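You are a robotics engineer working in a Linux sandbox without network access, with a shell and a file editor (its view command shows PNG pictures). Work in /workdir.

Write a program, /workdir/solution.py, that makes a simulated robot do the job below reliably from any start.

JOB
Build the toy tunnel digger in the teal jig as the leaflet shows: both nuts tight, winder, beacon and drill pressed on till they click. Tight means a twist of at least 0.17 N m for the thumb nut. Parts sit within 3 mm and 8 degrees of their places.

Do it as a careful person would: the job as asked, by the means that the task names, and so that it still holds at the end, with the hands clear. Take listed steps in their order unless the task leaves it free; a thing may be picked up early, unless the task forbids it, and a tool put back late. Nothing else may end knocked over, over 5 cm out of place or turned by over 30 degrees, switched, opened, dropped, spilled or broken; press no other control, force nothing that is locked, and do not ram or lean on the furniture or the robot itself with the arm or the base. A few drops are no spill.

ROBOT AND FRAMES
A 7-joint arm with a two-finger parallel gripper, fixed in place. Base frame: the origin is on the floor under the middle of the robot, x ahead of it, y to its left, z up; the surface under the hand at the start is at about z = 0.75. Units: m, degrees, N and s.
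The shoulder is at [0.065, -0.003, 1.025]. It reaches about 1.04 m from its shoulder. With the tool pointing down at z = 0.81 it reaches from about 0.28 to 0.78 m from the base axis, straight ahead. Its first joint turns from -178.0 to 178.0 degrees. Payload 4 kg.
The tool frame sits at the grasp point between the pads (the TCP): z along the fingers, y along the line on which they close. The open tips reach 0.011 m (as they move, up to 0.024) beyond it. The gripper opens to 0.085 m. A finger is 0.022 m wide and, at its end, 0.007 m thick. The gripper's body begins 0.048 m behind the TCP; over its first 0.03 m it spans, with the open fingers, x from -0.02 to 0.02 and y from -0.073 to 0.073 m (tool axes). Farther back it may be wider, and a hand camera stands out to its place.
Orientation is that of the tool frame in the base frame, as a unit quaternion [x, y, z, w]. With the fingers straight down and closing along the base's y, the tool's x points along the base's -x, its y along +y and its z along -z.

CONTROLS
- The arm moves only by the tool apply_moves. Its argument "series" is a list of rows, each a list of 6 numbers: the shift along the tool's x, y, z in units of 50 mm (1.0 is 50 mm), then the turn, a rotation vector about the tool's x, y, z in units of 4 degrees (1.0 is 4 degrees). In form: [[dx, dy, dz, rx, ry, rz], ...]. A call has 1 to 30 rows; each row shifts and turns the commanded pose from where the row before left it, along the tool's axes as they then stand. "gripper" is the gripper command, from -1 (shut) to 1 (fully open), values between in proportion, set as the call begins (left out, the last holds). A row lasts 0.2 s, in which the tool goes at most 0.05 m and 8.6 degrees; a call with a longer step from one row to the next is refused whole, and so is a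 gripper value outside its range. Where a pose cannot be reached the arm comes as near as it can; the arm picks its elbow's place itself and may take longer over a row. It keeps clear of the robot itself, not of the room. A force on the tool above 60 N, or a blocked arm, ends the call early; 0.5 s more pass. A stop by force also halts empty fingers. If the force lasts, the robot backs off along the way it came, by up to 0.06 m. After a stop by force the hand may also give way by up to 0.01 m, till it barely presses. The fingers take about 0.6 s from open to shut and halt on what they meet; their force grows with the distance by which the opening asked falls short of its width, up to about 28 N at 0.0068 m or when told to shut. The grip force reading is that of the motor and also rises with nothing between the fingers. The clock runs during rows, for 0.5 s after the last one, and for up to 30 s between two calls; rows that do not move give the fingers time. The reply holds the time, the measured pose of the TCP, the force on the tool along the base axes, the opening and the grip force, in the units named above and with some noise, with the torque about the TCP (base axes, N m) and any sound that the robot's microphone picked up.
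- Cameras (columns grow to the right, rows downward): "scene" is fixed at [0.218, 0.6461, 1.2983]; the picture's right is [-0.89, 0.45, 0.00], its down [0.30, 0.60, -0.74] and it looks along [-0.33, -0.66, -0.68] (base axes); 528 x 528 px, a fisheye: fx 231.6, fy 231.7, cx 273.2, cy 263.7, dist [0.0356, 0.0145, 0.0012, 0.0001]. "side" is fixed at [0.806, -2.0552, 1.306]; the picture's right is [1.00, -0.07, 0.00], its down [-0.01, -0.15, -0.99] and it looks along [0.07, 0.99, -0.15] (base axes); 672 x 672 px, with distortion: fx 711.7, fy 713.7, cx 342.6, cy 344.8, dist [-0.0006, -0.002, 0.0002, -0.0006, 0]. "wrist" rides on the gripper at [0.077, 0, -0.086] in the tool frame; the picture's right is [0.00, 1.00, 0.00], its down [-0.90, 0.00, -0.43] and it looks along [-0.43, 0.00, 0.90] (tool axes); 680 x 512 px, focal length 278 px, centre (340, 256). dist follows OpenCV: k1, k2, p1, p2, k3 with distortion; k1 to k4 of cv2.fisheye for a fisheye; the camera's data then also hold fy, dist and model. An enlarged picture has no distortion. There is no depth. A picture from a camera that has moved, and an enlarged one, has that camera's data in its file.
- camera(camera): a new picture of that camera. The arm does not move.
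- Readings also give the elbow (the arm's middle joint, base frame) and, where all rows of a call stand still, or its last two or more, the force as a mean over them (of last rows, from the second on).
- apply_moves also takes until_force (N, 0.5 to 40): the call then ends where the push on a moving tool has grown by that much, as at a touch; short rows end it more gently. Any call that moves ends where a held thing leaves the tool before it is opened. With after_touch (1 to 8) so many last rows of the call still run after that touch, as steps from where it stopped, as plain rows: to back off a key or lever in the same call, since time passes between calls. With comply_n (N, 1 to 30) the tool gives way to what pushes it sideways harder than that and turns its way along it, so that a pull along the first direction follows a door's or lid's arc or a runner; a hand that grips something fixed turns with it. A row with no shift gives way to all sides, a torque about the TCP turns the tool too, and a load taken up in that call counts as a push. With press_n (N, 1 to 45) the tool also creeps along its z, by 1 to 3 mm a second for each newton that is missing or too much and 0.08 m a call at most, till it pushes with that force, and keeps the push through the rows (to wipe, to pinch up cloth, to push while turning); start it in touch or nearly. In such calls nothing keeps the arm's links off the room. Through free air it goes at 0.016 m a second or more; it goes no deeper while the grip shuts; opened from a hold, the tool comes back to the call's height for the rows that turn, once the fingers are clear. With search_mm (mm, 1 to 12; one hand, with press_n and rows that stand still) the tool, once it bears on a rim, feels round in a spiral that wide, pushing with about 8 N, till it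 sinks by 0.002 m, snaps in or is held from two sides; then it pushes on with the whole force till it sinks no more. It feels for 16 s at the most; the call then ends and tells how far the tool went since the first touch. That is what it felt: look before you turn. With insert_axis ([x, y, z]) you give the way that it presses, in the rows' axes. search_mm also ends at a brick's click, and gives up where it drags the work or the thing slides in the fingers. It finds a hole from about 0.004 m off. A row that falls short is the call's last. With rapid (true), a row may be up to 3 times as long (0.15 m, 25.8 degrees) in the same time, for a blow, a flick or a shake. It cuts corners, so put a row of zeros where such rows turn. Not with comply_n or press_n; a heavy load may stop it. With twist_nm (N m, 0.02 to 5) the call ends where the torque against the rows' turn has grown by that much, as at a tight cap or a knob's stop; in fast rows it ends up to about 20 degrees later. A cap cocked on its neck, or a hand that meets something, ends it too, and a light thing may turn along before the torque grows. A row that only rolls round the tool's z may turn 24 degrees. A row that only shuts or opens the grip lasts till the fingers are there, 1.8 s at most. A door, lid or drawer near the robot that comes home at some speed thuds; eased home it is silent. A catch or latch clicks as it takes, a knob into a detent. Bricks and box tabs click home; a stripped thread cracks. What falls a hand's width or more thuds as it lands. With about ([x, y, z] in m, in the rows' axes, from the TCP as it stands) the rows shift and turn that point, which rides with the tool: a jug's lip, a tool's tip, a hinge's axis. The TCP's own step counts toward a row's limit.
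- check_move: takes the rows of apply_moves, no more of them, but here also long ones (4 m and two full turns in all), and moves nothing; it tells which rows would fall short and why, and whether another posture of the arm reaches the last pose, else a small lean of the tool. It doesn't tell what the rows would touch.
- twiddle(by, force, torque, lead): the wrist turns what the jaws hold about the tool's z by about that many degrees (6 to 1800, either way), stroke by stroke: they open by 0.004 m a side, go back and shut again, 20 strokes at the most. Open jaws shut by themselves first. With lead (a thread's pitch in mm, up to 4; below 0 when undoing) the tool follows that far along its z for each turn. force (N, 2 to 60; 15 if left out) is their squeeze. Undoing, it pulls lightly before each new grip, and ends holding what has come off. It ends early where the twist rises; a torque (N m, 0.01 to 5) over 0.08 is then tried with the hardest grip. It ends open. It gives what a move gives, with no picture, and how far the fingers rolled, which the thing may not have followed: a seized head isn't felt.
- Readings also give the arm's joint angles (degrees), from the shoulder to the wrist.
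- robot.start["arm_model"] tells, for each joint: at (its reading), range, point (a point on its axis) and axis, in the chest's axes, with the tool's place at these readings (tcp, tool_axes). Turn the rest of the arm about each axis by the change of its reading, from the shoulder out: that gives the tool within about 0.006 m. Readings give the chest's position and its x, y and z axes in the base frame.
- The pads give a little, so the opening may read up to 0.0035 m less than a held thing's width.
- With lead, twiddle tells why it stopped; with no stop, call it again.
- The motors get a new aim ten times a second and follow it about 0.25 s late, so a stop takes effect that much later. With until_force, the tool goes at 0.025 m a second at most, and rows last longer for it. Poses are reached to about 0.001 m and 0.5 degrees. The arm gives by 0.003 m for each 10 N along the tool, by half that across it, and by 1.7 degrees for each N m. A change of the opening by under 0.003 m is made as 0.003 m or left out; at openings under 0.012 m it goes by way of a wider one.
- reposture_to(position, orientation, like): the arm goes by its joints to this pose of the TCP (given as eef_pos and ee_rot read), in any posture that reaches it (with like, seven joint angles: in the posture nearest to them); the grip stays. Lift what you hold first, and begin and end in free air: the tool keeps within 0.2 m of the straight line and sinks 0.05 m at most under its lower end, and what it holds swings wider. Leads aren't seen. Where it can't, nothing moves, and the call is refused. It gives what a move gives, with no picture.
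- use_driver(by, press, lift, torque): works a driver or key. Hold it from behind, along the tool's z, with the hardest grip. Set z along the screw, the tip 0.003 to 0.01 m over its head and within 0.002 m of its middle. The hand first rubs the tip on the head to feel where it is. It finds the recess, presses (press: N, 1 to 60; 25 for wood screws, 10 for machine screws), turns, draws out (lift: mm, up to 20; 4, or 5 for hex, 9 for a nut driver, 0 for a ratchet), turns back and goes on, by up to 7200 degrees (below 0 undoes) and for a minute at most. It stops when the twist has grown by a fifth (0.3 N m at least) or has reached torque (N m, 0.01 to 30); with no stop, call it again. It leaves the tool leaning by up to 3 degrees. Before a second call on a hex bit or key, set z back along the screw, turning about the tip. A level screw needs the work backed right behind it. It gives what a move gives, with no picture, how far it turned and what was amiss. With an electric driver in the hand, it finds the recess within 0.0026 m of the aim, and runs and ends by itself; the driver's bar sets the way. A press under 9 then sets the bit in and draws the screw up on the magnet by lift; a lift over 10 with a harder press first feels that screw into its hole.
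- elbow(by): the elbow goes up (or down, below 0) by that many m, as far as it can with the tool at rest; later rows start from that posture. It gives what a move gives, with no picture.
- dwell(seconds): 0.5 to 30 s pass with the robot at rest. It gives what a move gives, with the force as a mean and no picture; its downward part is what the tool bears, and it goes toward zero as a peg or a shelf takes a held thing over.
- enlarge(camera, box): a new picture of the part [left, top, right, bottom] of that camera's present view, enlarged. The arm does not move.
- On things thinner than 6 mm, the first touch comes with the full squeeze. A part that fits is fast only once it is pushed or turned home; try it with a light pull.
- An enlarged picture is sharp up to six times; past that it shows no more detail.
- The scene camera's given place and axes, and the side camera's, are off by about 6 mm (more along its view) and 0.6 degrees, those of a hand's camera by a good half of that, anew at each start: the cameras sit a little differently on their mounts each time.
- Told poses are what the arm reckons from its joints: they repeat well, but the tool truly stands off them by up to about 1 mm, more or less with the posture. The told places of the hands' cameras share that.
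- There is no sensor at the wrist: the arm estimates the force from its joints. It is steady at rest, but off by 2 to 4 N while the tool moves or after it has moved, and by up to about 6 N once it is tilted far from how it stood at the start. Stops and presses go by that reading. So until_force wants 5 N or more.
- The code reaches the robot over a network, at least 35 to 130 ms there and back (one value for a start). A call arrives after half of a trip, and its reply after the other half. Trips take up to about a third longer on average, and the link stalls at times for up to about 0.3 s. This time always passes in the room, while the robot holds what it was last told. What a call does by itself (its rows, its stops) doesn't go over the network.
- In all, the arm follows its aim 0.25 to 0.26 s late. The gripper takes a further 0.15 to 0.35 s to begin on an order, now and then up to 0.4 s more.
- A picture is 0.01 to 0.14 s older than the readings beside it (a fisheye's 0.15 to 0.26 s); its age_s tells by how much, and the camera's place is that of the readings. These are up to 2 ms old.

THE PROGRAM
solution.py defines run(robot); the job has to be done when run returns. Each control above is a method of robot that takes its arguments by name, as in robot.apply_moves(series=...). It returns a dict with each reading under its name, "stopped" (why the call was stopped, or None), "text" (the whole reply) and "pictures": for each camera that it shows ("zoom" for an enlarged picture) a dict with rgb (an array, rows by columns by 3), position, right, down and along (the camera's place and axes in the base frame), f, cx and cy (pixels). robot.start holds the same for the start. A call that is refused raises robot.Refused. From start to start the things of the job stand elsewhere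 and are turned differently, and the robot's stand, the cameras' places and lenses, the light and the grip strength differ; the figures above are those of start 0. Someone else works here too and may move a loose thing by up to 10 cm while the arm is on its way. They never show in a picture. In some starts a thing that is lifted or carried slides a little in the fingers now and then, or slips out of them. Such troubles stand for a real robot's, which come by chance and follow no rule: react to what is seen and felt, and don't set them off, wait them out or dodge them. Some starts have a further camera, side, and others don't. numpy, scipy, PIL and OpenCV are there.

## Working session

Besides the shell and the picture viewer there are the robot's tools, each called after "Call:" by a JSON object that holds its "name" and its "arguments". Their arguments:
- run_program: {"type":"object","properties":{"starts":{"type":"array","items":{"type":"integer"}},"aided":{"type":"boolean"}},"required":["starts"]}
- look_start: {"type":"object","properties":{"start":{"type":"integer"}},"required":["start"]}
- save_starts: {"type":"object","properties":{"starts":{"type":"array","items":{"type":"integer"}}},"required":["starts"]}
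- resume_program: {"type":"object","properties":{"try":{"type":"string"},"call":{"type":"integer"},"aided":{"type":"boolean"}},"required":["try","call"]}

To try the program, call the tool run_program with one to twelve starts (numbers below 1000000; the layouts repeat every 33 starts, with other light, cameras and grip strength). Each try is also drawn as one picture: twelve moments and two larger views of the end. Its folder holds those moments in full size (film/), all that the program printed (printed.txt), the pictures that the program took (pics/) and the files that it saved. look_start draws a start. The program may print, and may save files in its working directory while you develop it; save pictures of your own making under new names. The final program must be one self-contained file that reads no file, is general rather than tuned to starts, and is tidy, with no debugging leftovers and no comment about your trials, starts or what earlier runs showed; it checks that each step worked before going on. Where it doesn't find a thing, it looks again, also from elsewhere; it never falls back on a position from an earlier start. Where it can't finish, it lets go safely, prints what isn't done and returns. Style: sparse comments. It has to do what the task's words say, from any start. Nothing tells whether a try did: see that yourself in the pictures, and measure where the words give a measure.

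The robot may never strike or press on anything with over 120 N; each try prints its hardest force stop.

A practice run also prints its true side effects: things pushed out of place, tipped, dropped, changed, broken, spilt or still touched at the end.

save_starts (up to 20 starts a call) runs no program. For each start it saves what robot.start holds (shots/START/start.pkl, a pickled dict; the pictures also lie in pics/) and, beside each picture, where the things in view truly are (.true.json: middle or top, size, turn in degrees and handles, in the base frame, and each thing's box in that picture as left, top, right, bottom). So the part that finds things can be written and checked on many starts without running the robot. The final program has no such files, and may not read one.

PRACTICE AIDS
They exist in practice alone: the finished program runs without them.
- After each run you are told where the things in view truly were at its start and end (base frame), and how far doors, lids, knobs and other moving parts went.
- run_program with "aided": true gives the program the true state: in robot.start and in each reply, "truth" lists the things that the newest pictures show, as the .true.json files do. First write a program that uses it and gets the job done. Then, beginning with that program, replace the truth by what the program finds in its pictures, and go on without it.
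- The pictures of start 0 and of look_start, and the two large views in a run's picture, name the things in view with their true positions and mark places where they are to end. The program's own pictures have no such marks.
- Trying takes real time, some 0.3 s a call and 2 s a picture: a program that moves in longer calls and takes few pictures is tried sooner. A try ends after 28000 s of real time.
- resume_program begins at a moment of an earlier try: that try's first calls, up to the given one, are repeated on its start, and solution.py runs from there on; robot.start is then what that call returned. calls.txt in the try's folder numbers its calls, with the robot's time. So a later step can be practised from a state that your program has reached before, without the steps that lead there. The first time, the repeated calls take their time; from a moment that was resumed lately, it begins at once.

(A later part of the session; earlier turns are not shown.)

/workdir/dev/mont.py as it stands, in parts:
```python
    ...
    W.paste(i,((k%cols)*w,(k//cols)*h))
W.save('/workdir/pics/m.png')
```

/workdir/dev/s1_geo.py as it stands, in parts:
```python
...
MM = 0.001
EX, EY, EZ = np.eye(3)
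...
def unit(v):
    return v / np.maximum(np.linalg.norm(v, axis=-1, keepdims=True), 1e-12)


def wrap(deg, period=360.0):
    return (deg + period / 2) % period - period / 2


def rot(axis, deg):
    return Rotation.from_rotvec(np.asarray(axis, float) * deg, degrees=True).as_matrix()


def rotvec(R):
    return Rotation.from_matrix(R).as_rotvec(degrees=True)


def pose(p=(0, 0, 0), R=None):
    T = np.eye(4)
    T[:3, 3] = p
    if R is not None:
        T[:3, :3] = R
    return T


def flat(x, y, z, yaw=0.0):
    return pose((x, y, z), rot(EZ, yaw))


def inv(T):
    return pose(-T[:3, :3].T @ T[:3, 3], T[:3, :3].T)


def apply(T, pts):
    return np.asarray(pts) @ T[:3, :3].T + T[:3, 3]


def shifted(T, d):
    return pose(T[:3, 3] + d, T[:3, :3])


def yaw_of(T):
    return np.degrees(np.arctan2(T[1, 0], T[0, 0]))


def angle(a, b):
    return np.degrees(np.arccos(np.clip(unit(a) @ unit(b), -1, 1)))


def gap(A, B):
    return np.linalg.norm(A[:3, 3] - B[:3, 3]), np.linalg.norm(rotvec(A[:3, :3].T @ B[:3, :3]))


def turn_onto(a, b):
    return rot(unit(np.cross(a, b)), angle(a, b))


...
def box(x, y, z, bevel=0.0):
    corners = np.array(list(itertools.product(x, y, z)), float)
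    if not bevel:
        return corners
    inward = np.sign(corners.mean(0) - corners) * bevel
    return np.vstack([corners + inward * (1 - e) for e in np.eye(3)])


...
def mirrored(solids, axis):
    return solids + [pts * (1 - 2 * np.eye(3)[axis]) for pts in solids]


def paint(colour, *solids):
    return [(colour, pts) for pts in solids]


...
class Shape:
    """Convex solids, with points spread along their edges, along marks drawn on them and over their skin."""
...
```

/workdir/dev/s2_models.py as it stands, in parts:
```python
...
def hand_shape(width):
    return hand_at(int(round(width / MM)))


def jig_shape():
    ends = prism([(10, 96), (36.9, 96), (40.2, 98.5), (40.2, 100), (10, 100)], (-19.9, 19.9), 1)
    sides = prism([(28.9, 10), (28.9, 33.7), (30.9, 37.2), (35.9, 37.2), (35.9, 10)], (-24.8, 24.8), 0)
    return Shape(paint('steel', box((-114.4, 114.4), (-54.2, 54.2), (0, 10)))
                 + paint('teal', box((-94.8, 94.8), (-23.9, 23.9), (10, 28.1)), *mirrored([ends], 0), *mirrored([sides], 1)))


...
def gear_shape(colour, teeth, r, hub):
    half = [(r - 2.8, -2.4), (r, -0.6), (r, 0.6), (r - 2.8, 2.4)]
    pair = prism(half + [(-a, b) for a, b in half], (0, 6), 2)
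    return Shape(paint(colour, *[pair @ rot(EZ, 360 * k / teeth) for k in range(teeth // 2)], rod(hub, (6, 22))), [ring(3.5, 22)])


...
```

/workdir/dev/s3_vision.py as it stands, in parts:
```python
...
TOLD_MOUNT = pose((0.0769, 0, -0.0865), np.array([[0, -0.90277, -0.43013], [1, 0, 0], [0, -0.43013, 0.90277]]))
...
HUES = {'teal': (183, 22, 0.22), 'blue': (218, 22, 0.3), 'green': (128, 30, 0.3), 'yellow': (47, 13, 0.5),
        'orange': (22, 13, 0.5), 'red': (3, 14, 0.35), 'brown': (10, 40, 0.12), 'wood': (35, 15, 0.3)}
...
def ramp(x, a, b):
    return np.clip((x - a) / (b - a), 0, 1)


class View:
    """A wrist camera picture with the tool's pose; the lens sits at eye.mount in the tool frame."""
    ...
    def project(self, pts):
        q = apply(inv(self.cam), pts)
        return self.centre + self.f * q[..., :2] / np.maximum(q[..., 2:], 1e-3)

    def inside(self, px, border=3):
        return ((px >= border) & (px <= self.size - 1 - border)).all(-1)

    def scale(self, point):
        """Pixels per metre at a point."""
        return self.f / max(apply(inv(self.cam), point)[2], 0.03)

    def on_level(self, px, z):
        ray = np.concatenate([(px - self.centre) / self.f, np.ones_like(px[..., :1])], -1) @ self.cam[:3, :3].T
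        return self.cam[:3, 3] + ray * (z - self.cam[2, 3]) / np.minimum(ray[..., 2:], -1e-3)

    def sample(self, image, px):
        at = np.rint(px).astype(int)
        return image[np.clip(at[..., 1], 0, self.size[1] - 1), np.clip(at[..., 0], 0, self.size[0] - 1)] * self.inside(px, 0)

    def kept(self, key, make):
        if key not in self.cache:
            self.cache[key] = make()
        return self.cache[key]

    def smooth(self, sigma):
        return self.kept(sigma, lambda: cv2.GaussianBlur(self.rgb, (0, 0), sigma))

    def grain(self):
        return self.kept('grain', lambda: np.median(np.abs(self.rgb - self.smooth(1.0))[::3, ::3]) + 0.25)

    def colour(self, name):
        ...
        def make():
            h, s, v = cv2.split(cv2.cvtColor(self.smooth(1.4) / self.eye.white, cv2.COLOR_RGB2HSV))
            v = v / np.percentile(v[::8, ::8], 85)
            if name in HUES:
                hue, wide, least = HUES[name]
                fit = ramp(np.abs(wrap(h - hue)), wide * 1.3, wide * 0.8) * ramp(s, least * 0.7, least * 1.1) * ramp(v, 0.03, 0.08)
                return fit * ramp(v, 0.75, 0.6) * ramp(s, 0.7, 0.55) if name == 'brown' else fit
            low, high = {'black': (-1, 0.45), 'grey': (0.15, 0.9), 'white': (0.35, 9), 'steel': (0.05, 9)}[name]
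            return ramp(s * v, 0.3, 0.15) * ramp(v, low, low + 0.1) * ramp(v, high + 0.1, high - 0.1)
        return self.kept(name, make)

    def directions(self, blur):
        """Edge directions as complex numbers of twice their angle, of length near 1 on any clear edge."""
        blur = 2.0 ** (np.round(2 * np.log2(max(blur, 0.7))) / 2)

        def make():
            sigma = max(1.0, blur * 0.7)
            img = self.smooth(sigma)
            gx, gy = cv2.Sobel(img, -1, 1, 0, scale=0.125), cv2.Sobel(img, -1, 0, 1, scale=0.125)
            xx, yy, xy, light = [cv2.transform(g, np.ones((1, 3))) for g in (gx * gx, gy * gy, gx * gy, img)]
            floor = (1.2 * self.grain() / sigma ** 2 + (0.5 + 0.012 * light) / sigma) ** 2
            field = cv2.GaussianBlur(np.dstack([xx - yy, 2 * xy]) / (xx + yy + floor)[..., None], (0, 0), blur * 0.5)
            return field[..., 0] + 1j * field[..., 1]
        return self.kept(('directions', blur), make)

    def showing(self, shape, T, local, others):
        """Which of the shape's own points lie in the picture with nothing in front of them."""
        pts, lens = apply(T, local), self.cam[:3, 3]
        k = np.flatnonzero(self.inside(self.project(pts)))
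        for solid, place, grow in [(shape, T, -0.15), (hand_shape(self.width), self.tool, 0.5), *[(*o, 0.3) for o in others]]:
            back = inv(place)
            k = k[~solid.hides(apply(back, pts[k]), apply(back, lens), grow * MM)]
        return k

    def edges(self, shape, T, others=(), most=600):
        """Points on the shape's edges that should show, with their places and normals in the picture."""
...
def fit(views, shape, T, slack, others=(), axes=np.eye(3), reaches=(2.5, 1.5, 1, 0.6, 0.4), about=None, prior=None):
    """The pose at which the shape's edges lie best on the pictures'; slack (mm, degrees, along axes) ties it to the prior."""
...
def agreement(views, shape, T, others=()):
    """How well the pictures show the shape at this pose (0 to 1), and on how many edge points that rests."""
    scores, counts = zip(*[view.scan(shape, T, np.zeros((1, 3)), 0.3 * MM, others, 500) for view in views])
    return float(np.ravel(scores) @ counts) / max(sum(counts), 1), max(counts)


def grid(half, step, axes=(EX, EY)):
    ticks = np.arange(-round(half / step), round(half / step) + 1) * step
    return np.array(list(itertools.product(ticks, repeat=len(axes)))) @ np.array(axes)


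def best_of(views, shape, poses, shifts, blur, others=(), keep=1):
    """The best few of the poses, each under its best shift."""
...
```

```bash
cd /workdir/dev && cat >> s3_vision.py <<'EOF'


def covered(view, things):
    """A mask of the pixels that the hand and the given (shape, pose) pairs take up."""
    mask = np.zeros(view.size[::-1], np.uint8)
    for shape, T in [(hand_shape(view.width), view.tool), *things]:
        for solid in shape.solids:
            pts = apply(T, solid.pts)
            if apply(inv(view.cam), pts)[:, 2].min() > 0.01:
                cv2.fillConvexPoly(mask, cv2.convexHull(np.rint(view.project(pts)).astype(np.int32)), 1)
    return cv2.dilate(mask, np.ones((7, 7))) > 0


def likely_spots(views, shape, z, known, most):
    """Places on a level where the pictures show something of the shape's colour that nothing known accounts for."""
    cell, colour = 0.003, shape.solids[0].colour
    rims = np.vstack([v.on_level(np.array(list(itertools.product(*zip((0, 0), v.size))), float), z) for v in views])
    lo, hi = rims.min(0).clip(-1.1, 1.1), rims.max(0).clip(-1.1, 1.1)
    pts = np.dstack(np.broadcast_arrays(*np.meshgrid(np.arange(lo[0], hi[0] + cell, cell), np.arange(lo[1], hi[1] + cell, cell)), z))
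    total, seen = np.zeros((2, *pts.shape[:2]))
    for view in views:
        sign = view.colour(colour)
        if colour in ('white', 'grey', 'steel'):
            sign = sign * np.abs(view.directions(1.5))
        px = view.project(pts)
        total += view.sample(cv2.blur(sign * ~covered(view, known), (5, 5)), px)
        seen += view.inside(px)
    heap = cv2.GaussianBlur(total / np.maximum(seen, 1), (0, 0), 0.4 * shape.radius / cell)
    heap[np.linalg.norm(pts[..., :2], axis=2) > 1.05] = 0
    peaks = (heap >= cv2.dilate(heap, np.ones((7, 7)))) & (heap > 0.025)
    return pts[peaks][np.argsort(-heap[peaks])[:most]]


def seeing(views, shape, T, most):
    """The views that show the most of a shape, in the finest detail."""
    pts = apply(T, shape.skin[:40])
    share = [v.inside(v.project(pts)).mean() ** 2 * v.scale(pts.mean(0)) ** 0.3 for v in views]
    return [views[k] for k in np.argsort(share)[::-1][:most] if share[k] > 0]
EOF
cat > s4_arm.py <<'EOF'


# ---------------------------------------------------------------- the arm

SHOULDER = np.array([0.06, 0, 1.025])
UPPER_ARM, FOREARM, WRIST = 0.4208, 0.3143, 0.3095
FULL_REACH = 0.722
DOWN = np.diag([-1.0, 1, -1])
STILL = [0.0] * 6


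def azimuth(p):
    return np.degrees(np.arctan2(p[1] - SHOULDER[1], p[0] - SHOULDER[0]))


def wrist_of(T):
    return T[:3, 3] - WRIST * T[:3, 2]


def posture(T):
    """The wrist's distance from the shoulder, its bend and its roll, with the elbow up."""
    w = wrist_of(T) - SHOULDER
    d = np.linalg.norm(w)
    out = unit(w * [1, 1, 0])
    rise = np.arctan2(w[2], w @ out) + np.arccos(np.clip((UPPER_ARM ** 2 + d * d - FOREARM ** 2) / (2 * UPPER_ARM * d), -1, 1))
    fore = unit(w - UPPER_ARM * (np.cos(rise) * out + np.sin(rise) * EZ)) @ T[:3, :3]
    return d, angle(fore, EZ), np.degrees(np.arctan2(fore[1], fore[0]))


def reachable(T, spare=0.0):
    d, bend, roll = posture(T)
    return 0.27 < d < FULL_REACH - spare and 18 < bend < 110 and abs(roll) < 158


def tilt_of(T):
    return angle(T[:3, 2], -EZ)


def line(A, B, step=0.045, turn=8.0):
    d, a = gap(A, B)
    spin = rotvec(A[:3, :3].T @ B[:3, :3])
    return [pose(A[:3, 3] + (B[:3, 3] - A[:3, 3]) * s, A[:3, :3] @ rot(spin, s))
            for s in np.linspace(0, 1, int(max(d / step, a / turn)) + 2)[1:]]


def swing(corners, step, turn):
    """Poses along a polyline from its first pose to its last, turning the way round that the wrist allows."""
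    ends = corners[0], corners[-1]
    leans = [rotvec(turn_onto(-EZ, T[:3, 2])) for T in ends]
    yaws = [yaw_of(rot(lean, -1) @ T[:3, :3] @ DOWN) for lean, T in zip(leans, ends)]
    wanted = posture(ends[1])[2] - posture(ends[0])[2] + wrap(azimuth(wrist_of(ends[1])) - azimuth(wrist_of(ends[0])))
    spin = wanted + wrap(yaws[1] - yaws[0] - wanted)
    pts = np.array([T[:3, 3] for T in corners])
    run = np.r_[0, np.cumsum(np.linalg.norm(np.diff(pts, axis=0), axis=1) + 1e-9)]
    path = []
    for s in np.linspace(0, 1, int(max(run[-1] / step, np.hypot(spin, np.linalg.norm(leans[1] - leans[0])) / turn)) + 2)[1:-1]:
        T = pose([np.interp(s * run[-1], run, c) for c in pts.T],
                 rot(leans[0] + (leans[1] - leans[0]) * s, 1) @ rot(EZ, yaws[0] + spin * s) @ DOWN)
        w = wrist_of(T) - SHOULDER
        r = np.hypot(*w[:2])
        allowed = np.clip(r, 0.24, np.sqrt(max(FULL_REACH ** 2 - w[2] ** 2, 0.06)))
        path.append(shifted(T, w * [1, 1, 0] * (allowed / r - 1)))
    return path + [ends[1]]


class Arm:
    """Moves in the base frame. The robot goes on from its commanded pose, so that pose is tracked as aim."""

    def __init__(self, robot):
        self.robot = robot
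        self.mount, self.white = TOLD_MOUNT, np.full(3, 255, np.float32)
        self.sounds = []
        self.read(robot.start)
        self.aim = self.tool

    def read(self, reply):
        self.reply = reply
        self.tool = pose(reply['eef_pos'], Rotation.from_quat(reply['ee_rot']).as_matrix())
        self.width, self.force = reply['gripper_width'], np.array(reply['wrist_force'])
        return reply

    def run(self, path, rest=0, **options):
        """Follows the poses; tells whether it got to the last."""
        rows, ends, T = [], [], self.aim
        for corner in path:
            for nxt in line(T, corner, 0.0499, 8.5):
                step = inv(T) @ nxt
                rows.append([*map(float, step[:3, 3] / 0.05), *map(float, rotvec(step[:3, :3]) / 4)])
                ends.append(T := nxt)
        rows, ends = rows + [STILL] * rest, ends + [T] * rest
        for first in range(0, len(rows), 30):
            reply = self.read(self.robot.apply_moves(series=rows[first:first + 30], **options))
            self.aim = ends[:first + 30][-1]
            d, a = gap(self.aim, self.tool)
            if reply['stopped'] or d > 0.006 or a > 3:
                self.aim = self.tool
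                return False
        return True

    def glide(self, path):
        """Follows a path through free air, keeping the elbow up."""
        count = -(-len(path) // 16)
        for k in range(count):
            if not self.run(path[k * len(path) // count:(k + 1) * len(path) // count], rest=2 * (k == count - 1)):
                return False
            if abs(self.reply['joint angles'][2]) > 22:
                self.read(self.robot.elbow(by=0.15))
        return True

    def open_to(self, width):
        self.run([], rest=1, gripper=float(np.clip(width / 0.0425 - 1, -1, 1)))

    def photo(self, points=None, margin=0.01):
        """A wrist picture, enlarged so that it just holds the points."""
        if points is None:
            return View(self.robot.camera(camera='wrist')['pictures']['wrist'], self, self.width)
        whole = self.robot.start['pictures']['wrist']
        size = np.array(whole['rgb'].shape[1::-1], float)
        q = apply(inv(self.tool @ self.mount), points)
        depth = np.maximum(q[:, 2:], 0.03)
        px = [whole['cx'], whole['cy']] + whole['f'] * q[:, :2] / depth
        lo, hi = (px - whole['f'] * margin / depth).min(0).clip(0, size), (px + whole['f'] * margin / depth).max(0).clip(0, size)
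        span = size * np.clip(((hi - lo) / size).max(), 1 / 6, 1)
        corner = np.clip((lo + hi - span) / 2, 0, size - span)
        reply = self.robot.enlarge(camera='wrist', box=[int(round(c)) for c in (*corner, *(corner + span))])
        return View(reply['pictures']['zoom'], self, self.width)

    def facing(self, point, distance, lean, spin=0.0, row=0.3):
        """The tool's pose that has a point in the clear part of the picture, leaning outward, the camera spun from the far side."""
        R = rot(EZ, azimuth(point)) @ rot(EY, -lean) @ rot(EZ, 180 + spin) @ DOWN
        return pose(point - R @ apply(self.mount, distance * unit(np.array([0, -row, 1]))), R)
EOF
cat > e4.py <<'EOF'


import pickle
def keep(name, views):
    pickle.dump([dict(tool=v.tool, f=v.f, centre=v.centre, width=v.width, rgb=v.rgb.astype('u1')) for v in views], open(name + '.pkl', 'wb'))


def run(robot):
    arm = Arm(robot); jig = jig_shape()
    def go(T, z=0.0):
        A = arm.aim; top = max(A[2, 3], T[2, 3]) if z else 0
        path = swing([A, T], 0.045, 8)
        ok = arm.glide(path)
        print('go', ok, np.round(gap(arm.tool, T), 4), np.round(posture(T), 2), arm.reply['joint angles'])
    def gaze(p, d, spin=0, leans=(10, 20, 30, 40, 50)):
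        go(next(T for T in (arm.facing(p, d, l, spin) for l in leans) if reachable(T, 0.01)))
    out = unit((arm.tool[:3, 3] - SHOULDER) * [1, 1, 0])
    gaze(SHOULDER * [1, 1, 0] + 0.6 * out + 0.75 * EZ, 0.5, leans=(20, 25, 15))
    v = arm.photo(); keep('first', [v])
    img = v.smooth(2.0).reshape(-1, 3); w = np.median(img[img.min(1) > np.percentile(img.min(1), 75)], 0); arm.white = (255 * w / w.max()).astype('f4')
    best = []
    for p in likely_spots([v], jig, 0.775, [], 3):
        best += best_of([v], jig, [flat(p[0], p[1], 0.75, azimuth(p) - 90 + a) for a in range(-45, 46, 5)], grid(0.03, 0.005), 0.005)
    s, J = max(best, key=lambda f: f[0])
    J = fit([v], jig, J, (30, 30, 1, 0, 0, 10), reaches=(8, 6, 4, 3, 2))
    print('jig', s, J[:3, 3], yaw_of(J), agreement([v], jig, J), arm.white)
    V = []
    for u in (0.03, -0.28, 0.38):
        gaze(apply(J, (u, 0.01, 0)), 0.5)
        V.append(arm.photo())
        for y in (-0.15, 0.02, 0.19):
            V.append(arm.photo(apply(J, box((u - 0.185, u + 0.185), (y - 0.1, y + 0.1), (0, 0))), 0.005))
    keep('survey', V); V = []
    for spin, lean, d in ((90, 0, 0.27), (-90, 0, 0.27), (0, 0, 0.25), (0, 35, 0.3)):
        gaze(apply(J, (0, 0, 0.03)), d, spin, (lean, lean + 8, lean + 16))
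        for x in (-1, 1):
            V.append(arm.photo(apply(J, box((0, 0.115 * x), (-0.055, 0.055), (0, 0.03))), 0.005))
    V.append(arm.photo(apply(arm.tool, box((-11, 11), (-48, 48), (-20, 14)) * MM), 0.003))
    keep('calib', V)
    pickle.dump(dict(J=J, white=arm.white), open('state.pkl', 'wb'))
EOF
cat s1_geo.py s2_models.py s3_vision.py s4_arm.py e4.py > ../solution.py
cat > dv.py <<'EOF'
import pickle,glob,os,sys,time
for _f in sorted(glob.glob('/workdir/dev/s[1-9]_*.py')): exec(compile(open(_f).read(),_f,'exec'))
np.set_printoptions(precision=4,suppress=True,linewidth=160)
class Eye: 
    def __init__(s,m=None,white=(255,255,255)): s.mount=TOLD_MOUNT.copy() if m is None else m; s.white=np.array(white,'f4')
def mkview(d,eye):
    v=View.__new__(View); v.tool,v.f,v.centre,v.width=d['tool'],d['f'],d['centre'],d['width']; v.rgb=d['rgb'].astype('f4'); v.size=np.array(v.rgb.shape[1::-1]); v.cache={}; v.eye=eye; return v
def load(f,eye): return [mkview(d,eye) for d in pickle.load(open(f,'rb'))]
def draw(view,items,gamma=0.7,others=()):
    im=(255*(view.rgb/255)**gamma).astype('u1').copy()
    for i,(shape,T) in enumerate(items):
        pts,px,n=view.edges(shape,T,[o for j,o in enumerate(items) if j!=i]+list(others),most=5000)
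        for p,q in zip(px,n):
            t=np.array([q[1],-q[0]])*1.0
            cv2.line(im,tuple(np.round((p-t)*16).astype(int)),tuple(np.round((p+t)*16).astype(int)),(255,0,255),1,cv2.LINE_AA,4)
    return im
def sheet(ims,cols,path='/workdir/pics/m.png',flip=True,scale=1):
    ims=[i[::-1,::-1] if flip else i for i in ims]
    while len(ims)%cols: ims.append(ims[0]*0)
    W=np.vstack([np.hstack(ims[i:i+cols]) for i in range(0,len(ims),cols)])
    if scale!=1: W=cv2.resize(W,None,fx=scale,fy=scale,interpolation=cv2.INTER_AREA)
    cv2.imwrite(path,W[...,::-1])
EOF
python - <<'EOF'
exec(open('/workdir/dev/dv.py').read())
t=time.time()
for f in (jig_shape,leaflet_shape,chassis_shape,axle_shape,motor_shape,shaft_shape,rest_shape,shell_shape,winder_shape,seat_shape,cab_shape,pipe_shape,nut_shape,beacon_shape,drill_shape,lambda:gear_shape('red',18,19.1,7),lambda:hand_shape(.03)):
    s=f(); print(f.__name__,len(s.planes),len(s.edge),len(s.skin),len(s.probes),round(time.time()-t,2))
d=pickle.load(open('/workdir/shots/8/start.pkl','rb')); eye=Eye(); v=View(d['pictures']['wrist'],eye,.085); jig=jig_shape()
p=likely_spots([v],jig,.775,[],3); print(p)
print(best_of([v], jig, [flat(p[0,0], p[0,1], 0.75, azimuth(p[0]) - 90 + a) for a in range(-45, 46, 5)], grid(0.03, 0.005), 0.005))
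T=pose(d['eef_pos'],Rotation.from_quat(d['ee_rot']).as_matrix()); print(posture(T),d['joint angles'])
EOF
```

```text
jig_shape 40 2460 15418 1540 0.02
leaflet_shape 11 1064 1323 398 0.02
chassis_shape 294 4712 10306 2504 0.12
axle_shape 214 2624 2239 1312 0.15
motor_shape 60 1144 1339 520 0.16
shaft_shape 146 1880 890 1128 0.17
rest_shape 54 640 1448 392 0.18
shell_shape 148 2215 9397 1221 0.2
winder_shape 62 596 455 348 0.21
seat_shape 52 616 537 220 0.21
cab_shape 108 1596 2180 904 0.23
pipe_shape 52 1104 455 628 0.23
nut_shape 26 456 330 256 0.24
beacon_shape 74 648 233 324 0.24
drill_shape 8 738 2816 506 0.24
<lambda> 116 1140 934 580 0.26
<lambda> 90 2211 186 1384 0.26
[[0.483 0.57  0.775]
 [0.411 0.417 0.775]
 [0.48  0.303 0.775]]
[(np.float64(0.14447090921178904), array([[ 0.6874,  0.7263,  0.    ,  0.488 ],
       [-0.7263,  0.6874,  0.    ,  0.585 ],
       [ 0.    ,  0.    ,  1.    ,  0.75  ],
       [ 0.    ,  0.    ,  0.    ,  1.    ]]))]
(np.float64(0.5700505289193134), np.float64(75.33266023806333), np.float64(138.0448326253958)) [41.2, 25.3, -1.1, 79.2, 0.5, 75.4, 137.7]
```

Call:
{"name": "run_program", "arguments": {"starts": [8,10,22]}}

```text
start 8: the program crashed; ended at 30 s after 29 calls; force stops 0; side effects: none; picture: runs/008_start8/film.png
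truly, at the start (base frame, m): black chassis middle [0.239, 0.674, 0.784], turned -43.0 degrees; wheel axle middle [0.124, 0.643, 0.777], turned -39.0 degrees; wheel axle middle [0.194, 0.584, 0.777], turned -45.0 degrees; white motor middle [0.161, 0.48, 0.782], turned 88.0 degrees; red gear middle [0.051, 0.568, 0.761], turned -156.0 degrees; blue gear middle [0.259, 0.504, 0.761], turned -25.0 degrees; green shaft middle [0.267, 0.404, 0.772], turned 48.0 degrees; yellow shell middle [0.758, 0.341, 0.77], turned -102.0 degrees; exhaust pipe middle [0.345, 0.393, 0.773], turned -47.0 degrees; exhaust pipe middle [0.387, 0.342, 0.773], turned -2.0 degrees; red seat middle [0.546, 0.409, 0.765], turned -55.0 degrees; orange cab middle [0.502, 0.164, 0.774], turned 145.0 degrees; thumb nut middle [0.383, 0.261, 0.757], turned 51.0 degrees; thumb nut middle [0.305, 0.335, 0.757], turned -24.0 degrees; blue beacon middle [0.427, 0.323, 0.76], turned -64.0 degrees; silver winder middle [0.644, 0.157, 0.766], turned -169.0 degrees
truly, at the end (base frame, m): black chassis middle [0.239, 0.674, 0.784], turned -43.0 degrees; wheel axle middle [0.124, 0.643, 0.777], turned -39.0 degrees; wheel axle middle [0.194, 0.584, 0.777], turned -45.0 degrees; white motor middle [0.161, 0.48, 0.782], turned 88.0 degrees; red gear middle [0.051, 0.568, 0.761], turned -156.0 degrees; blue gear middle [0.259, 0.504, 0.761], turned -25.0 degrees; green shaft middle [0.267, 0.404, 0.772], turned 48.0 degrees; yellow shell middle [0.758, 0.341, 0.77], turned -102.0 degrees; exhaust pipe middle [0.345, 0.393, 0.773], turned -47.0 degrees; exhaust pipe middle [0.387, 0.342, 0.773], turned -2.0 degrees; red seat middle [0.546, 0.409, 0.765], turned -55.0 degrees; orange cab middle [0.502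, 0.164, 0.774], turned 145.0 degrees; thumb nut middle [0.383, 0.261, 0.757], turned 51.0 degrees; thumb nut middle [0.305, 0.335, 0.757], turned -24.0 degrees; blue beacon middle [0.427, 0.323, 0.76], turned -64.0 degrees; silver winder middle [0.644, 0.157, 0.766], turned -169.0 degrees
go True [0.0004 0.2015] [ 0.53 66.32 -0.  ] [55.7, 5.3, 15.5, 88.4, -2.1, 66.6, 2.2]
jig 0.20450675632902351 [0.21161722 0.68339904 0.75020259] -41.0770469911362 (0.168951925968926, 472) [254.11717 255.      224.37521]
go True [0.0008 0.1895] [ 0.6  70.06  0.  ] [77.7, 18.7, 4.1, 71.3, -1.4, 70.2, 1.1]
go True [0.0007 0.1995] [ 0.62 55.96 -0.  ] [92.9, 29.1, -1.0, 65.0, 0.9, 55.9, -0.6]
go True [2.000e-04 2.599e-01] [ 0.66 90.45 -0.  ] [51.8, 27.2, 14.1, 52.6, -7.1, 91.0, 4.2]
go True [0.0006 0.2142] [ 0.68 76.04 93.31] [69.6, 50.2, -12.6, 46.5, 9.9, 76.1, 88.9]
go True [0.0003 0.1025] [  0.68  76.04 -93.31] [84.2, 49.5, 9.9, 46.8, -7.5, 76.2, -89.4]
go True [0.0007 0.2293] [ 0.7  87.73  0.  ] [75.6, 56.1, -6.8, 36.1, 5.8, 88.2, -2.1]
Traceback (most recent call last):
  File "solution.py", line 731, in run
    gaze(apply(J, (0, 0, 0.03)), d, spin, (lean, lean + 8, lean + 16))
    ~~~~^^^^^^^^^^^^^^^^^^^^^^^^^^^^^^^^^^^^^^^^^^^^^^^^^^^^^^^^^^^^^^
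  File "solution.py", line 712, in gaze
    go(next(T for T in (arm.facing(p, d, l, spin) for l in leans) if reachable(T, 0.01)))
       ~~~~^^^^^^^^^^^^^^^^^^^^^^^^^^^^^^^^^^^^^^^^^^^^^^^^^^^^^^^^^^^^^^^^^^^^^^^^^^^^^
StopIteration

start 10: the program crashed; ended at 30 s after 29 calls; force stops 0; side effects: none; picture: runs/008_start10/film.png
truly, at the start (base frame, m): black chassis middle [0.501, 0.575, 0.784], turned 9.0 degrees; wheel axle middle [0.36, 0.485, 0.777], turned -62.0 degrees; wheel axle middle [0.392, 0.379, 0.777], turned -37.0 degrees; white motor middle [0.236, 0.388, 0.782], turned -57.0 degrees; red gear middle [0.334, 0.319, 0.761], turned 125.0 degrees; blue gear middle [0.432, 0.274, 0.761], turned -2.0 degrees; green shaft middle [0.504, 0.207, 0.772], turned 54.0 degrees; yellow shell middle [0.817, 0.12, 0.77], turned -48.0 degrees; exhaust pipe middle [0.595, 0.199, 0.773], turned -138.0 degrees; exhaust pipe middle [0.667, -0.051, 0.773], turned -135.0 degrees; red seat middle [0.504, 0.109, 0.765], turned -26.0 degrees; orange cab middle [0.908, 0.161, 0.774], turned -95.0 degrees; thumb nut middle [0.551, 0.135, 0.757], turned -85.0 degrees; thumb nut middle [0.688, 0.153, 0.757], turned -2.0 degrees; blue beacon middle [0.769, -0.106, 0.76], turned 106.0 degrees; silver winder middle [0.62, 0.103, 0.766], turned -82.0 degrees
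truly, at the end (base frame, m): black chassis middle [0.501, 0.575, 0.784], turned 9.0 degrees; wheel axle middle [0.36, 0.485, 0.777], turned -62.0 degrees; wheel axle middle [0.392, 0.379, 0.777], turned -37.0 degrees; white motor middle [0.236, 0.388, 0.782], turned -57.0 degrees; red gear middle [0.334, 0.319, 0.761], turned 125.0 degrees; blue gear middle [0.432, 0.274, 0.761], turned -2.0 degrees; green shaft middle [0.504, 0.207, 0.772], turned 54.0 degrees; yellow shell middle [0.817, 0.12, 0.77], turned -48.0 degrees; exhaust pipe middle [0.595, 0.199, 0.773], turned -138.0 degrees; exhaust pipe middle [0.667, -0.051, 0.773], turned -135.0 degrees; red seat middle [0.504, 0.109, 0.765], turned -26.0 degrees; orange cab middle [0.908, 0.161, 0.774], turned -95.0 degrees; thumb nut middle [0.551, 0.135, 0.757], turned -85.0 degrees; thumb nut middle [0.688, 0.153, 0.757], turned -2.0 degrees; blue beacon middle [0.769, -0.106, 0.76], turned 106.0 degrees; silver winder middle [0.62, 0.103, 0.766], turned -82.0 degrees
go True [0.0004 0.1046] [ 0.53 66.32 -0.  ] [69.6, 5.3, 11.2, 88.3, -1.6, 66.5, 1.7]
jig 0.15925908088211913 [0.71906366 0.36990602 0.75006774] -45.49348021801214 (0.12986135870065285, 465) [246.94499 255.00002 225.99648]
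go True [0.0003 0.2948] [ 0.66 76.86  0.  ] [29.7, 30.8, 5.6, 52.3, -3.7, 77.1, 2.3]
go True [0.0005 0.1638] [ 0.64 73.74 -0.  ] [49.5, 25.9, -2.2, 60.4, 1.4, 73.6, -0.8]
go True [0.0006 0.2973] [ 0.67 63.57 -0.  ] [9.9, 39.2, 9.3, 47.1, -7.9, 64.2, 3.7]
go True [0.0004 0.2507] [ 0.66 63.79 93.61] [20.9, 48.8, -12.8, 51.6, 10.2, 64.6, 88.0]
go True [0.0006 0.1454] [  0.66  63.79 -93.61] [38.9, 48.2, 16.3, 52.5, -13.3, 64.8, -86.3]
go True [0.0009 0.3296] [ 0.69 75.88  0.  ] [28.5, 53.6, -1.9, 42.8, 1.5, 75.4, -0.4]
Traceback (most recent call last):
  File "solution.py", line 731, in run
    gaze(apply(J, (0, 0, 0.03)), d, spin, (lean, lean + 8, lean + 16))
    ~~~~^^^^^^^^^^^^^^^^^^^^^^^^^^^^^^^^^^^^^^^^^^^^^^^^^^^^^^^^^^^^^^
  File "solution.py", line 712, in gaze
    go(next(T for T in (arm.facing(p, d, l, spin) for l in leans) if reachable(T, 0.01)))
       ~~~~^^^^^^^^^^^^^^^^^^^^^^^^^^^^^^^^^^^^^^^^^^^^^^^^^^^^^^^^^^^^^^^^^^^^^^^^^^^^^
StopIteration

start 22: the program crashed; ended at 31 s after 28 calls; force stops 0; side effects: none; picture: runs/008_start22/film.png
truly, at the start (base frame, m): black chassis middle [0.266, 0.852, 0.784], turned -157.0 degrees; wheel axle middle [0.147, 0.723, 0.777], turned -50.0 degrees; wheel axle middle [0.22, 0.631, 0.777], turned -61.0 degrees; white motor middle [0.061, 0.678, 0.782], turned -59.0 degrees; red gear middle [0.099, 0.587, 0.761], turned -154.0 degrees; blue gear middle [0.093, 0.772, 0.761], turned 84.0 degrees; green shaft middle [0.226, 0.481, 0.772], turned 50.0 degrees; yellow shell middle [0.746, 0.385, 0.77], turned 123.0 degrees; exhaust pipe middle [0.416, 0.385, 0.773], turned 111.0 degrees; exhaust pipe middle [0.657, 0.255, 0.773], turned -10.0 degrees; red seat middle [0.64, 0.196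, 0.765], turned -98.0 degrees; orange cab middle [0.485, 0.227, 0.774], turned -148.0 degrees; thumb nut middle [0.37, 0.48, 0.757], turned 27.0 degrees; thumb nut middle [0.373, 0.333, 0.757], turned -82.0 degrees; blue beacon middle [0.69, 0.326, 0.76], turned -109.0 degrees; silver winder middle [0.563, 0.454, 0.766], turned 15.0 degrees
truly, at the end (base frame, m): black chassis middle [0.266, 0.852, 0.784], turned -157.0 degrees; wheel axle middle [0.147, 0.723, 0.777], turned -50.0 degrees; wheel axle middle [0.22, 0.631, 0.777], turned -61.0 degrees; white motor middle [0.061, 0.678, 0.782], turned -59.0 degrees; red gear middle [0.099, 0.587, 0.761], turned -154.0 degrees; blue gear middle [0.093, 0.772, 0.761], turned 84.0 degrees; green shaft middle [0.226, 0.481, 0.772], turned 50.0 degrees; yellow shell middle [0.746, 0.385, 0.77], turned 123.0 degrees; exhaust pipe middle [0.416, 0.385, 0.773], turned 111.0 degrees; exhaust pipe middle [0.657, 0.255, 0.773], turned -10.0 degrees; red seat middle [0.64, 0.196, 0.765], turned -98.0 degrees; orange cab middle [0.485, 0.227, 0.774], turned -148.0 degrees; thumb nut middle [0.37, 0.48, 0.757], turned 27.0 degrees; thumb nut middle [0.373, 0.333, 0.757], turned -82.0 degrees; blue beacon middle [0.69, 0.326, 0.76], turned -109.0 degrees; silver winder middle [0.563, 0.454, 0.766], turned 15.0 degrees
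go True [0.0008 0.184 ] [ 0.53 66.32 -0.  ] [65.1, 5.4, 3.4, 88.2, -0.5, 66.4, 0.6]
jig 0.15192950454310852 [0.50630269 0.64528659 0.74977112] -45.53320448735462 (0.17580506022056952, 472) [246.68687 255.      226.297  ]
go True [0.0008 0.36  ] [ 0.67 78.78 -0.  ] [57.5, 33.6, 10.5, 47.7, -6.8, 79.2, 3.4]
go True [0.0003 0.1972] [ 0.63 57.27 -0.  ] [75.9, 30.8, 5.5, 62.1, -4.2, 57.0, 2.6]
go True [0.0012 0.1265] [ 0.69 82.69 -0.  ] [34.1, 38.5, 18.2, 39.5, -13.3, 83.2, 5.5]
go True [0.0014 0.1681] [ 0.69 69.29 93.35] [49.8, 53.5, -6.6, 41.5, 4.8, 69.3, 91.2]
go True [0.0012 0.4178] [  0.69  69.29 -93.35] [64.1, 53.4, 17.6, 42.0, -14.7, 70.0, -87.2]
go True [0.001  0.4732] [ 0.65 58.62 -0.  ] [54.4, 48.7, -1.8, 56.3, 1.5, 59.3, -1.0]
Traceback (most recent call last):
  File "solution.py", line 731, in run
    gaze(apply(J, (0, 0, 0.03)), d, spin, (lean, lean + 8, lean + 16))
    ~~~~^^^^^^^^^^^^^^^^^^^^^^^^^^^^^^^^^^^^^^^^^^^^^^^^^^^^^^^^^^^^^^
  File "solution.py", line 712, in gaze
    go(next(T for T in (arm.facing(p, d, l, spin) for l in leans) if reachable(T, 0.01)))
       ~~~~^^^^^^^^^^^^^^^^^^^^^^^^^^^^^^^^^^^^^^^^^^^^^^^^^^^^^^^^^^^^^^^^^^^^^^^^^^^^^
StopIteration
```

```bash
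cd /workdir/dev && cat > t1.py <<'EOF'
from dv import *
ims=[]
for s in (8,10,22):
    eye=Eye(white=(250,255,226)); v=load(f'../runs/008_start{s}/first.pkl',eye)[0]
    ims.append(v.rgb.astype('u1'))
for s in (8,10,22):
    eye=Eye(white=(250,255,226)); v=load(f'../runs/008_start{s}/first.pkl',eye)[0]
    m=np.dstack([v.colour('teal'),np.abs(v.directions(1.5)),covered(v,[])*.5]); ims.append((m*255).astype('u1'))
sheet(ims,3,scale=.75)
EOF
python t1.py
```

```text
(no output)
```

View /workdir/pics/m.png

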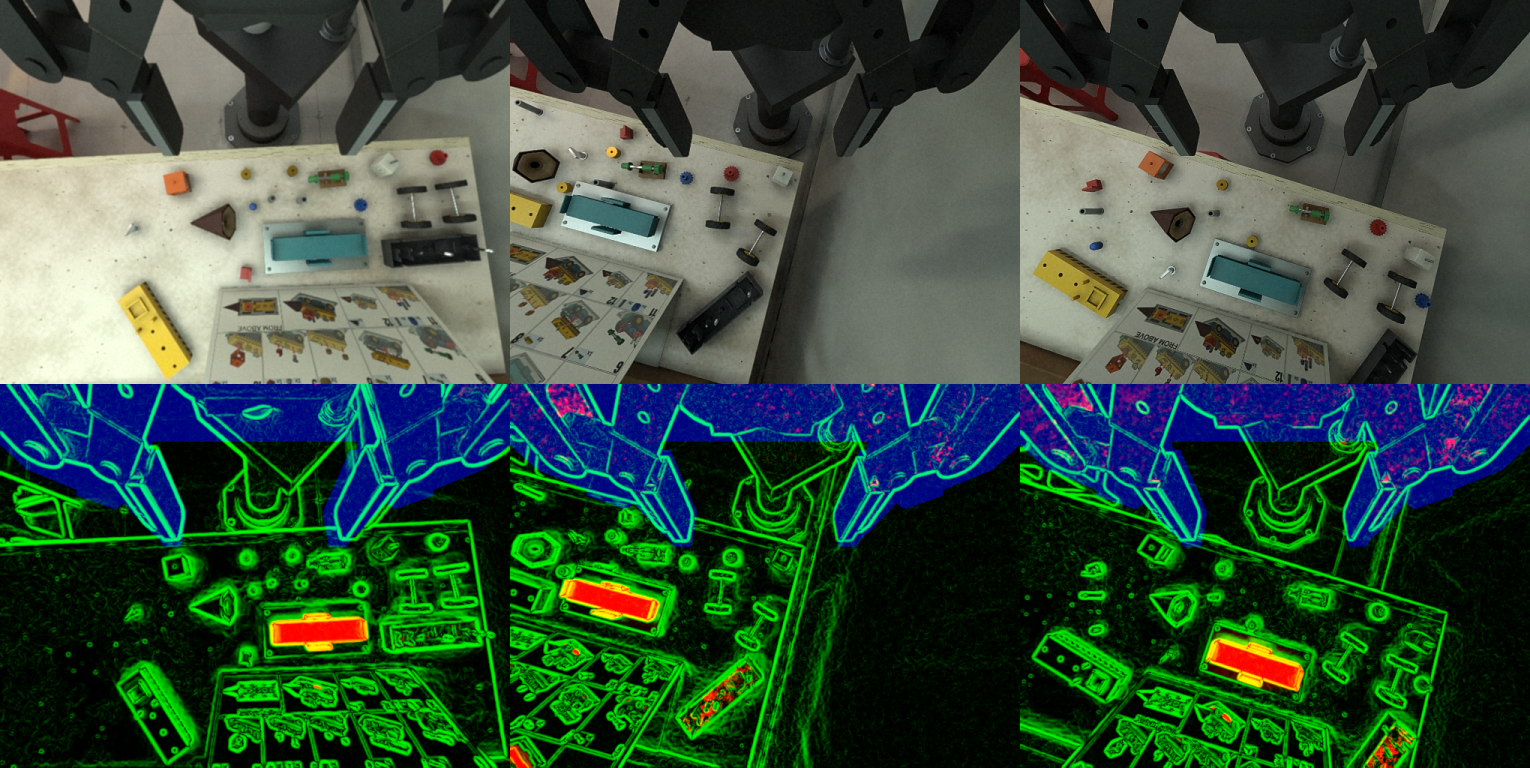

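```bash
cd /workdir/dev && python - <<'EOF'
s=open('s3_vision.py').read()
a=s.index("    def directions(self, blur):"); b=s.index("    def showing(")
s=s[:a]+'''    def lines(self):
        """Thin edges; each pixel holds the cosine and sine of twice the edge's angle, weighted by its clearness."""
        def make():
            img = self.smooth(1.3)
            gx, gy = cv2.Sobel(img, -1, 1, 0, scale=0.125), cv2.Sobel(img, -1, 0, 1, scale=0.125)
            thin = cv2.Canny(np.int16(gx * 64), np.int16(gy * 64), 8, 8, L2gradient=True) > 0
            xx, yy, xy, light = [cv2.transform(g, np.ones((1, 3))) for g in (gx * gx, gy * gy, gx * gy, img)]
            floor = (0.5 * self.grain() + 0.3 + 0.007 * light) ** 4
            power = xx + yy
            return np.dstack([xx - yy, 2 * xy]) * (thin * power / (power ** 2 + floor))[..., None]
        return self.kept('lines', make)

    def directions(self, blur):
        """The thin edges spread by blur pixels, as complex numbers of length up to 1."""
        blur = 2.0 ** (np.round(2 * np.log2(max(blur, 1.2))) / 2)

        def make():
            field = (cv2.GaussianBlur(self.lines(), (0, 0), blur) * float(2.5 * blur)).view(np.complex64)[..., 0]
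            return field / np.maximum(np.abs(field), 1)
        return self.kept(('directions', blur), make)

'''+s[b:]
s=s.replace('''                hue, wide, least = HUES[name]
                fit = ramp(np.abs(wrap(h - hue)), wide * 1.3, wide * 0.8) * ramp(s, least * 0.7, least * 1.1) * ramp(v, 0.03, 0.08)
                return fit * ramp(v, 0.75, 0.6) * ramp(s, 0.7, 0.55) if name == 'brown' else fit
''','''                hue, wide, least = HUES[name]
                suits = ramp(np.abs(wrap(h - hue)), wide * 1.3, wide * 0.8) * ramp(s, least * 0.7, least * 1.1)
                if name == 'brown':
                    return suits * ramp(v, 0.75, 0.6) * ramp(s, 0.7, 0.55)
                return suits * ramp(s * v, 0.04, 0.08)
''')
open('s3_vision.py','w').write(s)
s=open('s2_models.py').read()
s=s.replace('''    return Shape(paint('steel', box((-114.4, 114.4), (-54.2, 54.2), (0, 10)))
                 + paint('teal', box((-94.8, 94.8), (-23.9, 23.9), (10, 28.1)), *mirrored([ends], 0), *mirrored([sides], 1)))''','''    return Shape(paint('teal', box((-94.8, 94.8), (-23.9, 23.9), (10, 28.1)), *mirrored([ends], 0), *mirrored([sides], 1))
                 + paint('steel', box((-114.4, 114.4), (-54.2, 54.2), (0, 10))))''')
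open('s2_models.py','w').write(s)
EOF
cat > t1.py <<'EOF'
from dv import *
ims=[]; jig=jig_shape()
for s in (8,10,22):
    eye=Eye(white=(250,255,226)); v=load(f'../runs/008_start{s}/first.pkl',eye)[0]
    best=[]
    for p in likely_spots([v], jig, 0.775, [], 3):
        best += best_of([v], jig, [flat(p[0], p[1], 0.75, azimuth(p) - 90 + a) for a in range(-45, 46, 5)], grid(0.03, 0.005), 0.004)
    print([round(b[0],2) for b in best]); sc, J = max(best, key=lambda f: f[0])
    J = fit([v], jig, J, (30, 30, 5, 0, 0, 10), reaches=(6, 4, 3, 2))
    print('jig', J[:3, 3], yaw_of(J), agreement([v], jig, J))
    v=load(f'../runs/008_start{s}/survey.pkl',eye)[6]
    ims.append(v.rgb.astype('u1')); ims.append((np.dstack([np.abs(v.directions(1.2))]*3)*255).astype('u1'))
sheet(ims[::2]+ims[1::2],3,scale=.8)
EOF
python t1.py
```

```text
[np.float64(0.6)]
jig [0.3964 0.4871 0.7551] -44.85076121947528 (0.5565904247911381, 481)
[np.float64(0.58), np.float64(0.28)]
jig [0.613  0.2705 0.7488] -44.80988352589162 (0.5794102371186175, 472)
[np.float64(0.69)]
jig [0.3997 0.5547 0.7479] -45.2738561222546 (0.7119807832907076, 488)
```

View /workdir/pics/m.png

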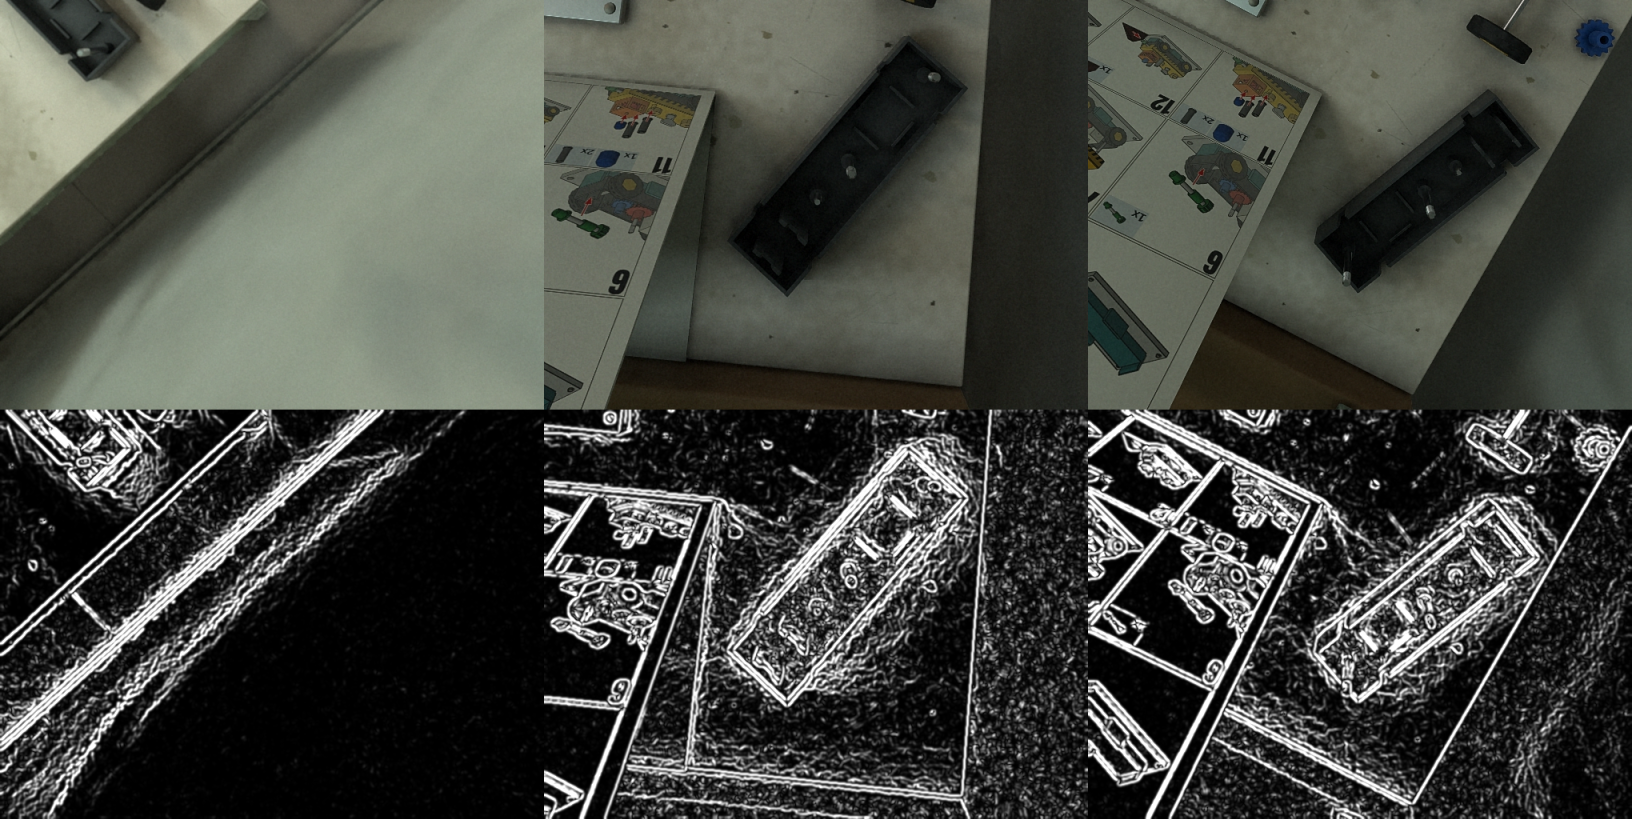

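```bash
cd /workdir/dev && python - <<'EOF'
s=open('s3_vision.py').read()
s=s.replace('''            img = self.smooth(1.3)
            gx, gy = cv2.Sobel(img, -1, 1, 0, scale=0.125), cv2.Sobel(img, -1, 0, 1, scale=0.125)
''','''            img = self.smooth(1.3)
            gx, gy, wx, wy = [cv2.Sobel(i, -1, *d, scale=0.125) for i in (img, self.smooth(4.0)) for d in ((1, 0), (0, 1))]
''')
s=s.replace('''            xx, yy, xy, light = [cv2.transform(g, np.ones((1, 3))) for g in (gx * gx, gy * gy, gx * gy, img)]
            floor = (0.5 * self.grain() + 0.3 + 0.007 * light) ** 4
            power = xx + yy
            return np.dstack([xx - yy, 2 * xy]) * (thin * power / (power ** 2 + floor))[..., None]
''','''            xx, yy, xy, wide, light = [cv2.transform(g, np.ones((1, 3))) for g in (gx * gx, gy * gy, gx * gy, wx * gx + wy * gy, img)]
            floor = (0.6 * self.grain() + 0.3 + 0.006 * light) ** 4
            power = xx + yy + 1e-6
            return np.dstack([xx - yy, 2 * xy]) * (thin * ramp(wide / power, 0.8, 0.55) * power / (power ** 2 + floor))[..., None]
''')
open('s3_vision.py','w').write(s)
s=open('e4.py').read()
s=s.replace("(0, 35, 0.3)","(0, 30, 0.2)").replace("go(next(T for T in (arm.facing(p, d, l, spin) for l in leans) if reachable(T, 0.01)))","go(next((T for T in (arm.facing(p, d, l, spin) for l in leans) if reachable(T, 0.01)),arm.aim))").replace("(30, 30, 1, 0, 0, 10), reaches=(8, 6, 4, 3, 2)","(30, 30, 5, 0, 0, 10), reaches=(6, 4, 3, 2)").replace("print('go', ok,","ok or print('go', ok,")
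open('e4.py','w').write(s)
EOF
python t1.py; cat s1_geo.py s2_models.py s3_vision.py s4_arm.py e4.py > ../solution.py; wc -l s?_*.py
```

```text
[np.float64(0.57)]
jig [0.3964 0.4871 0.7551] -44.85076121947528 (0.5398072213233223, 481)
[np.float64(0.57), np.float64(0.28)]
jig [0.613  0.2705 0.7488] -44.80988352589162 (0.5779511857551595, 472)
[np.float64(0.69)]
jig [0.3997 0.5547 0.7479] -45.2738561222546 (0.7089018334005545, 488)
  208 s1_geo.py
  115 s2_models.py
  251 s3_vision.py
  131 s4_arm.py
  705 total
```

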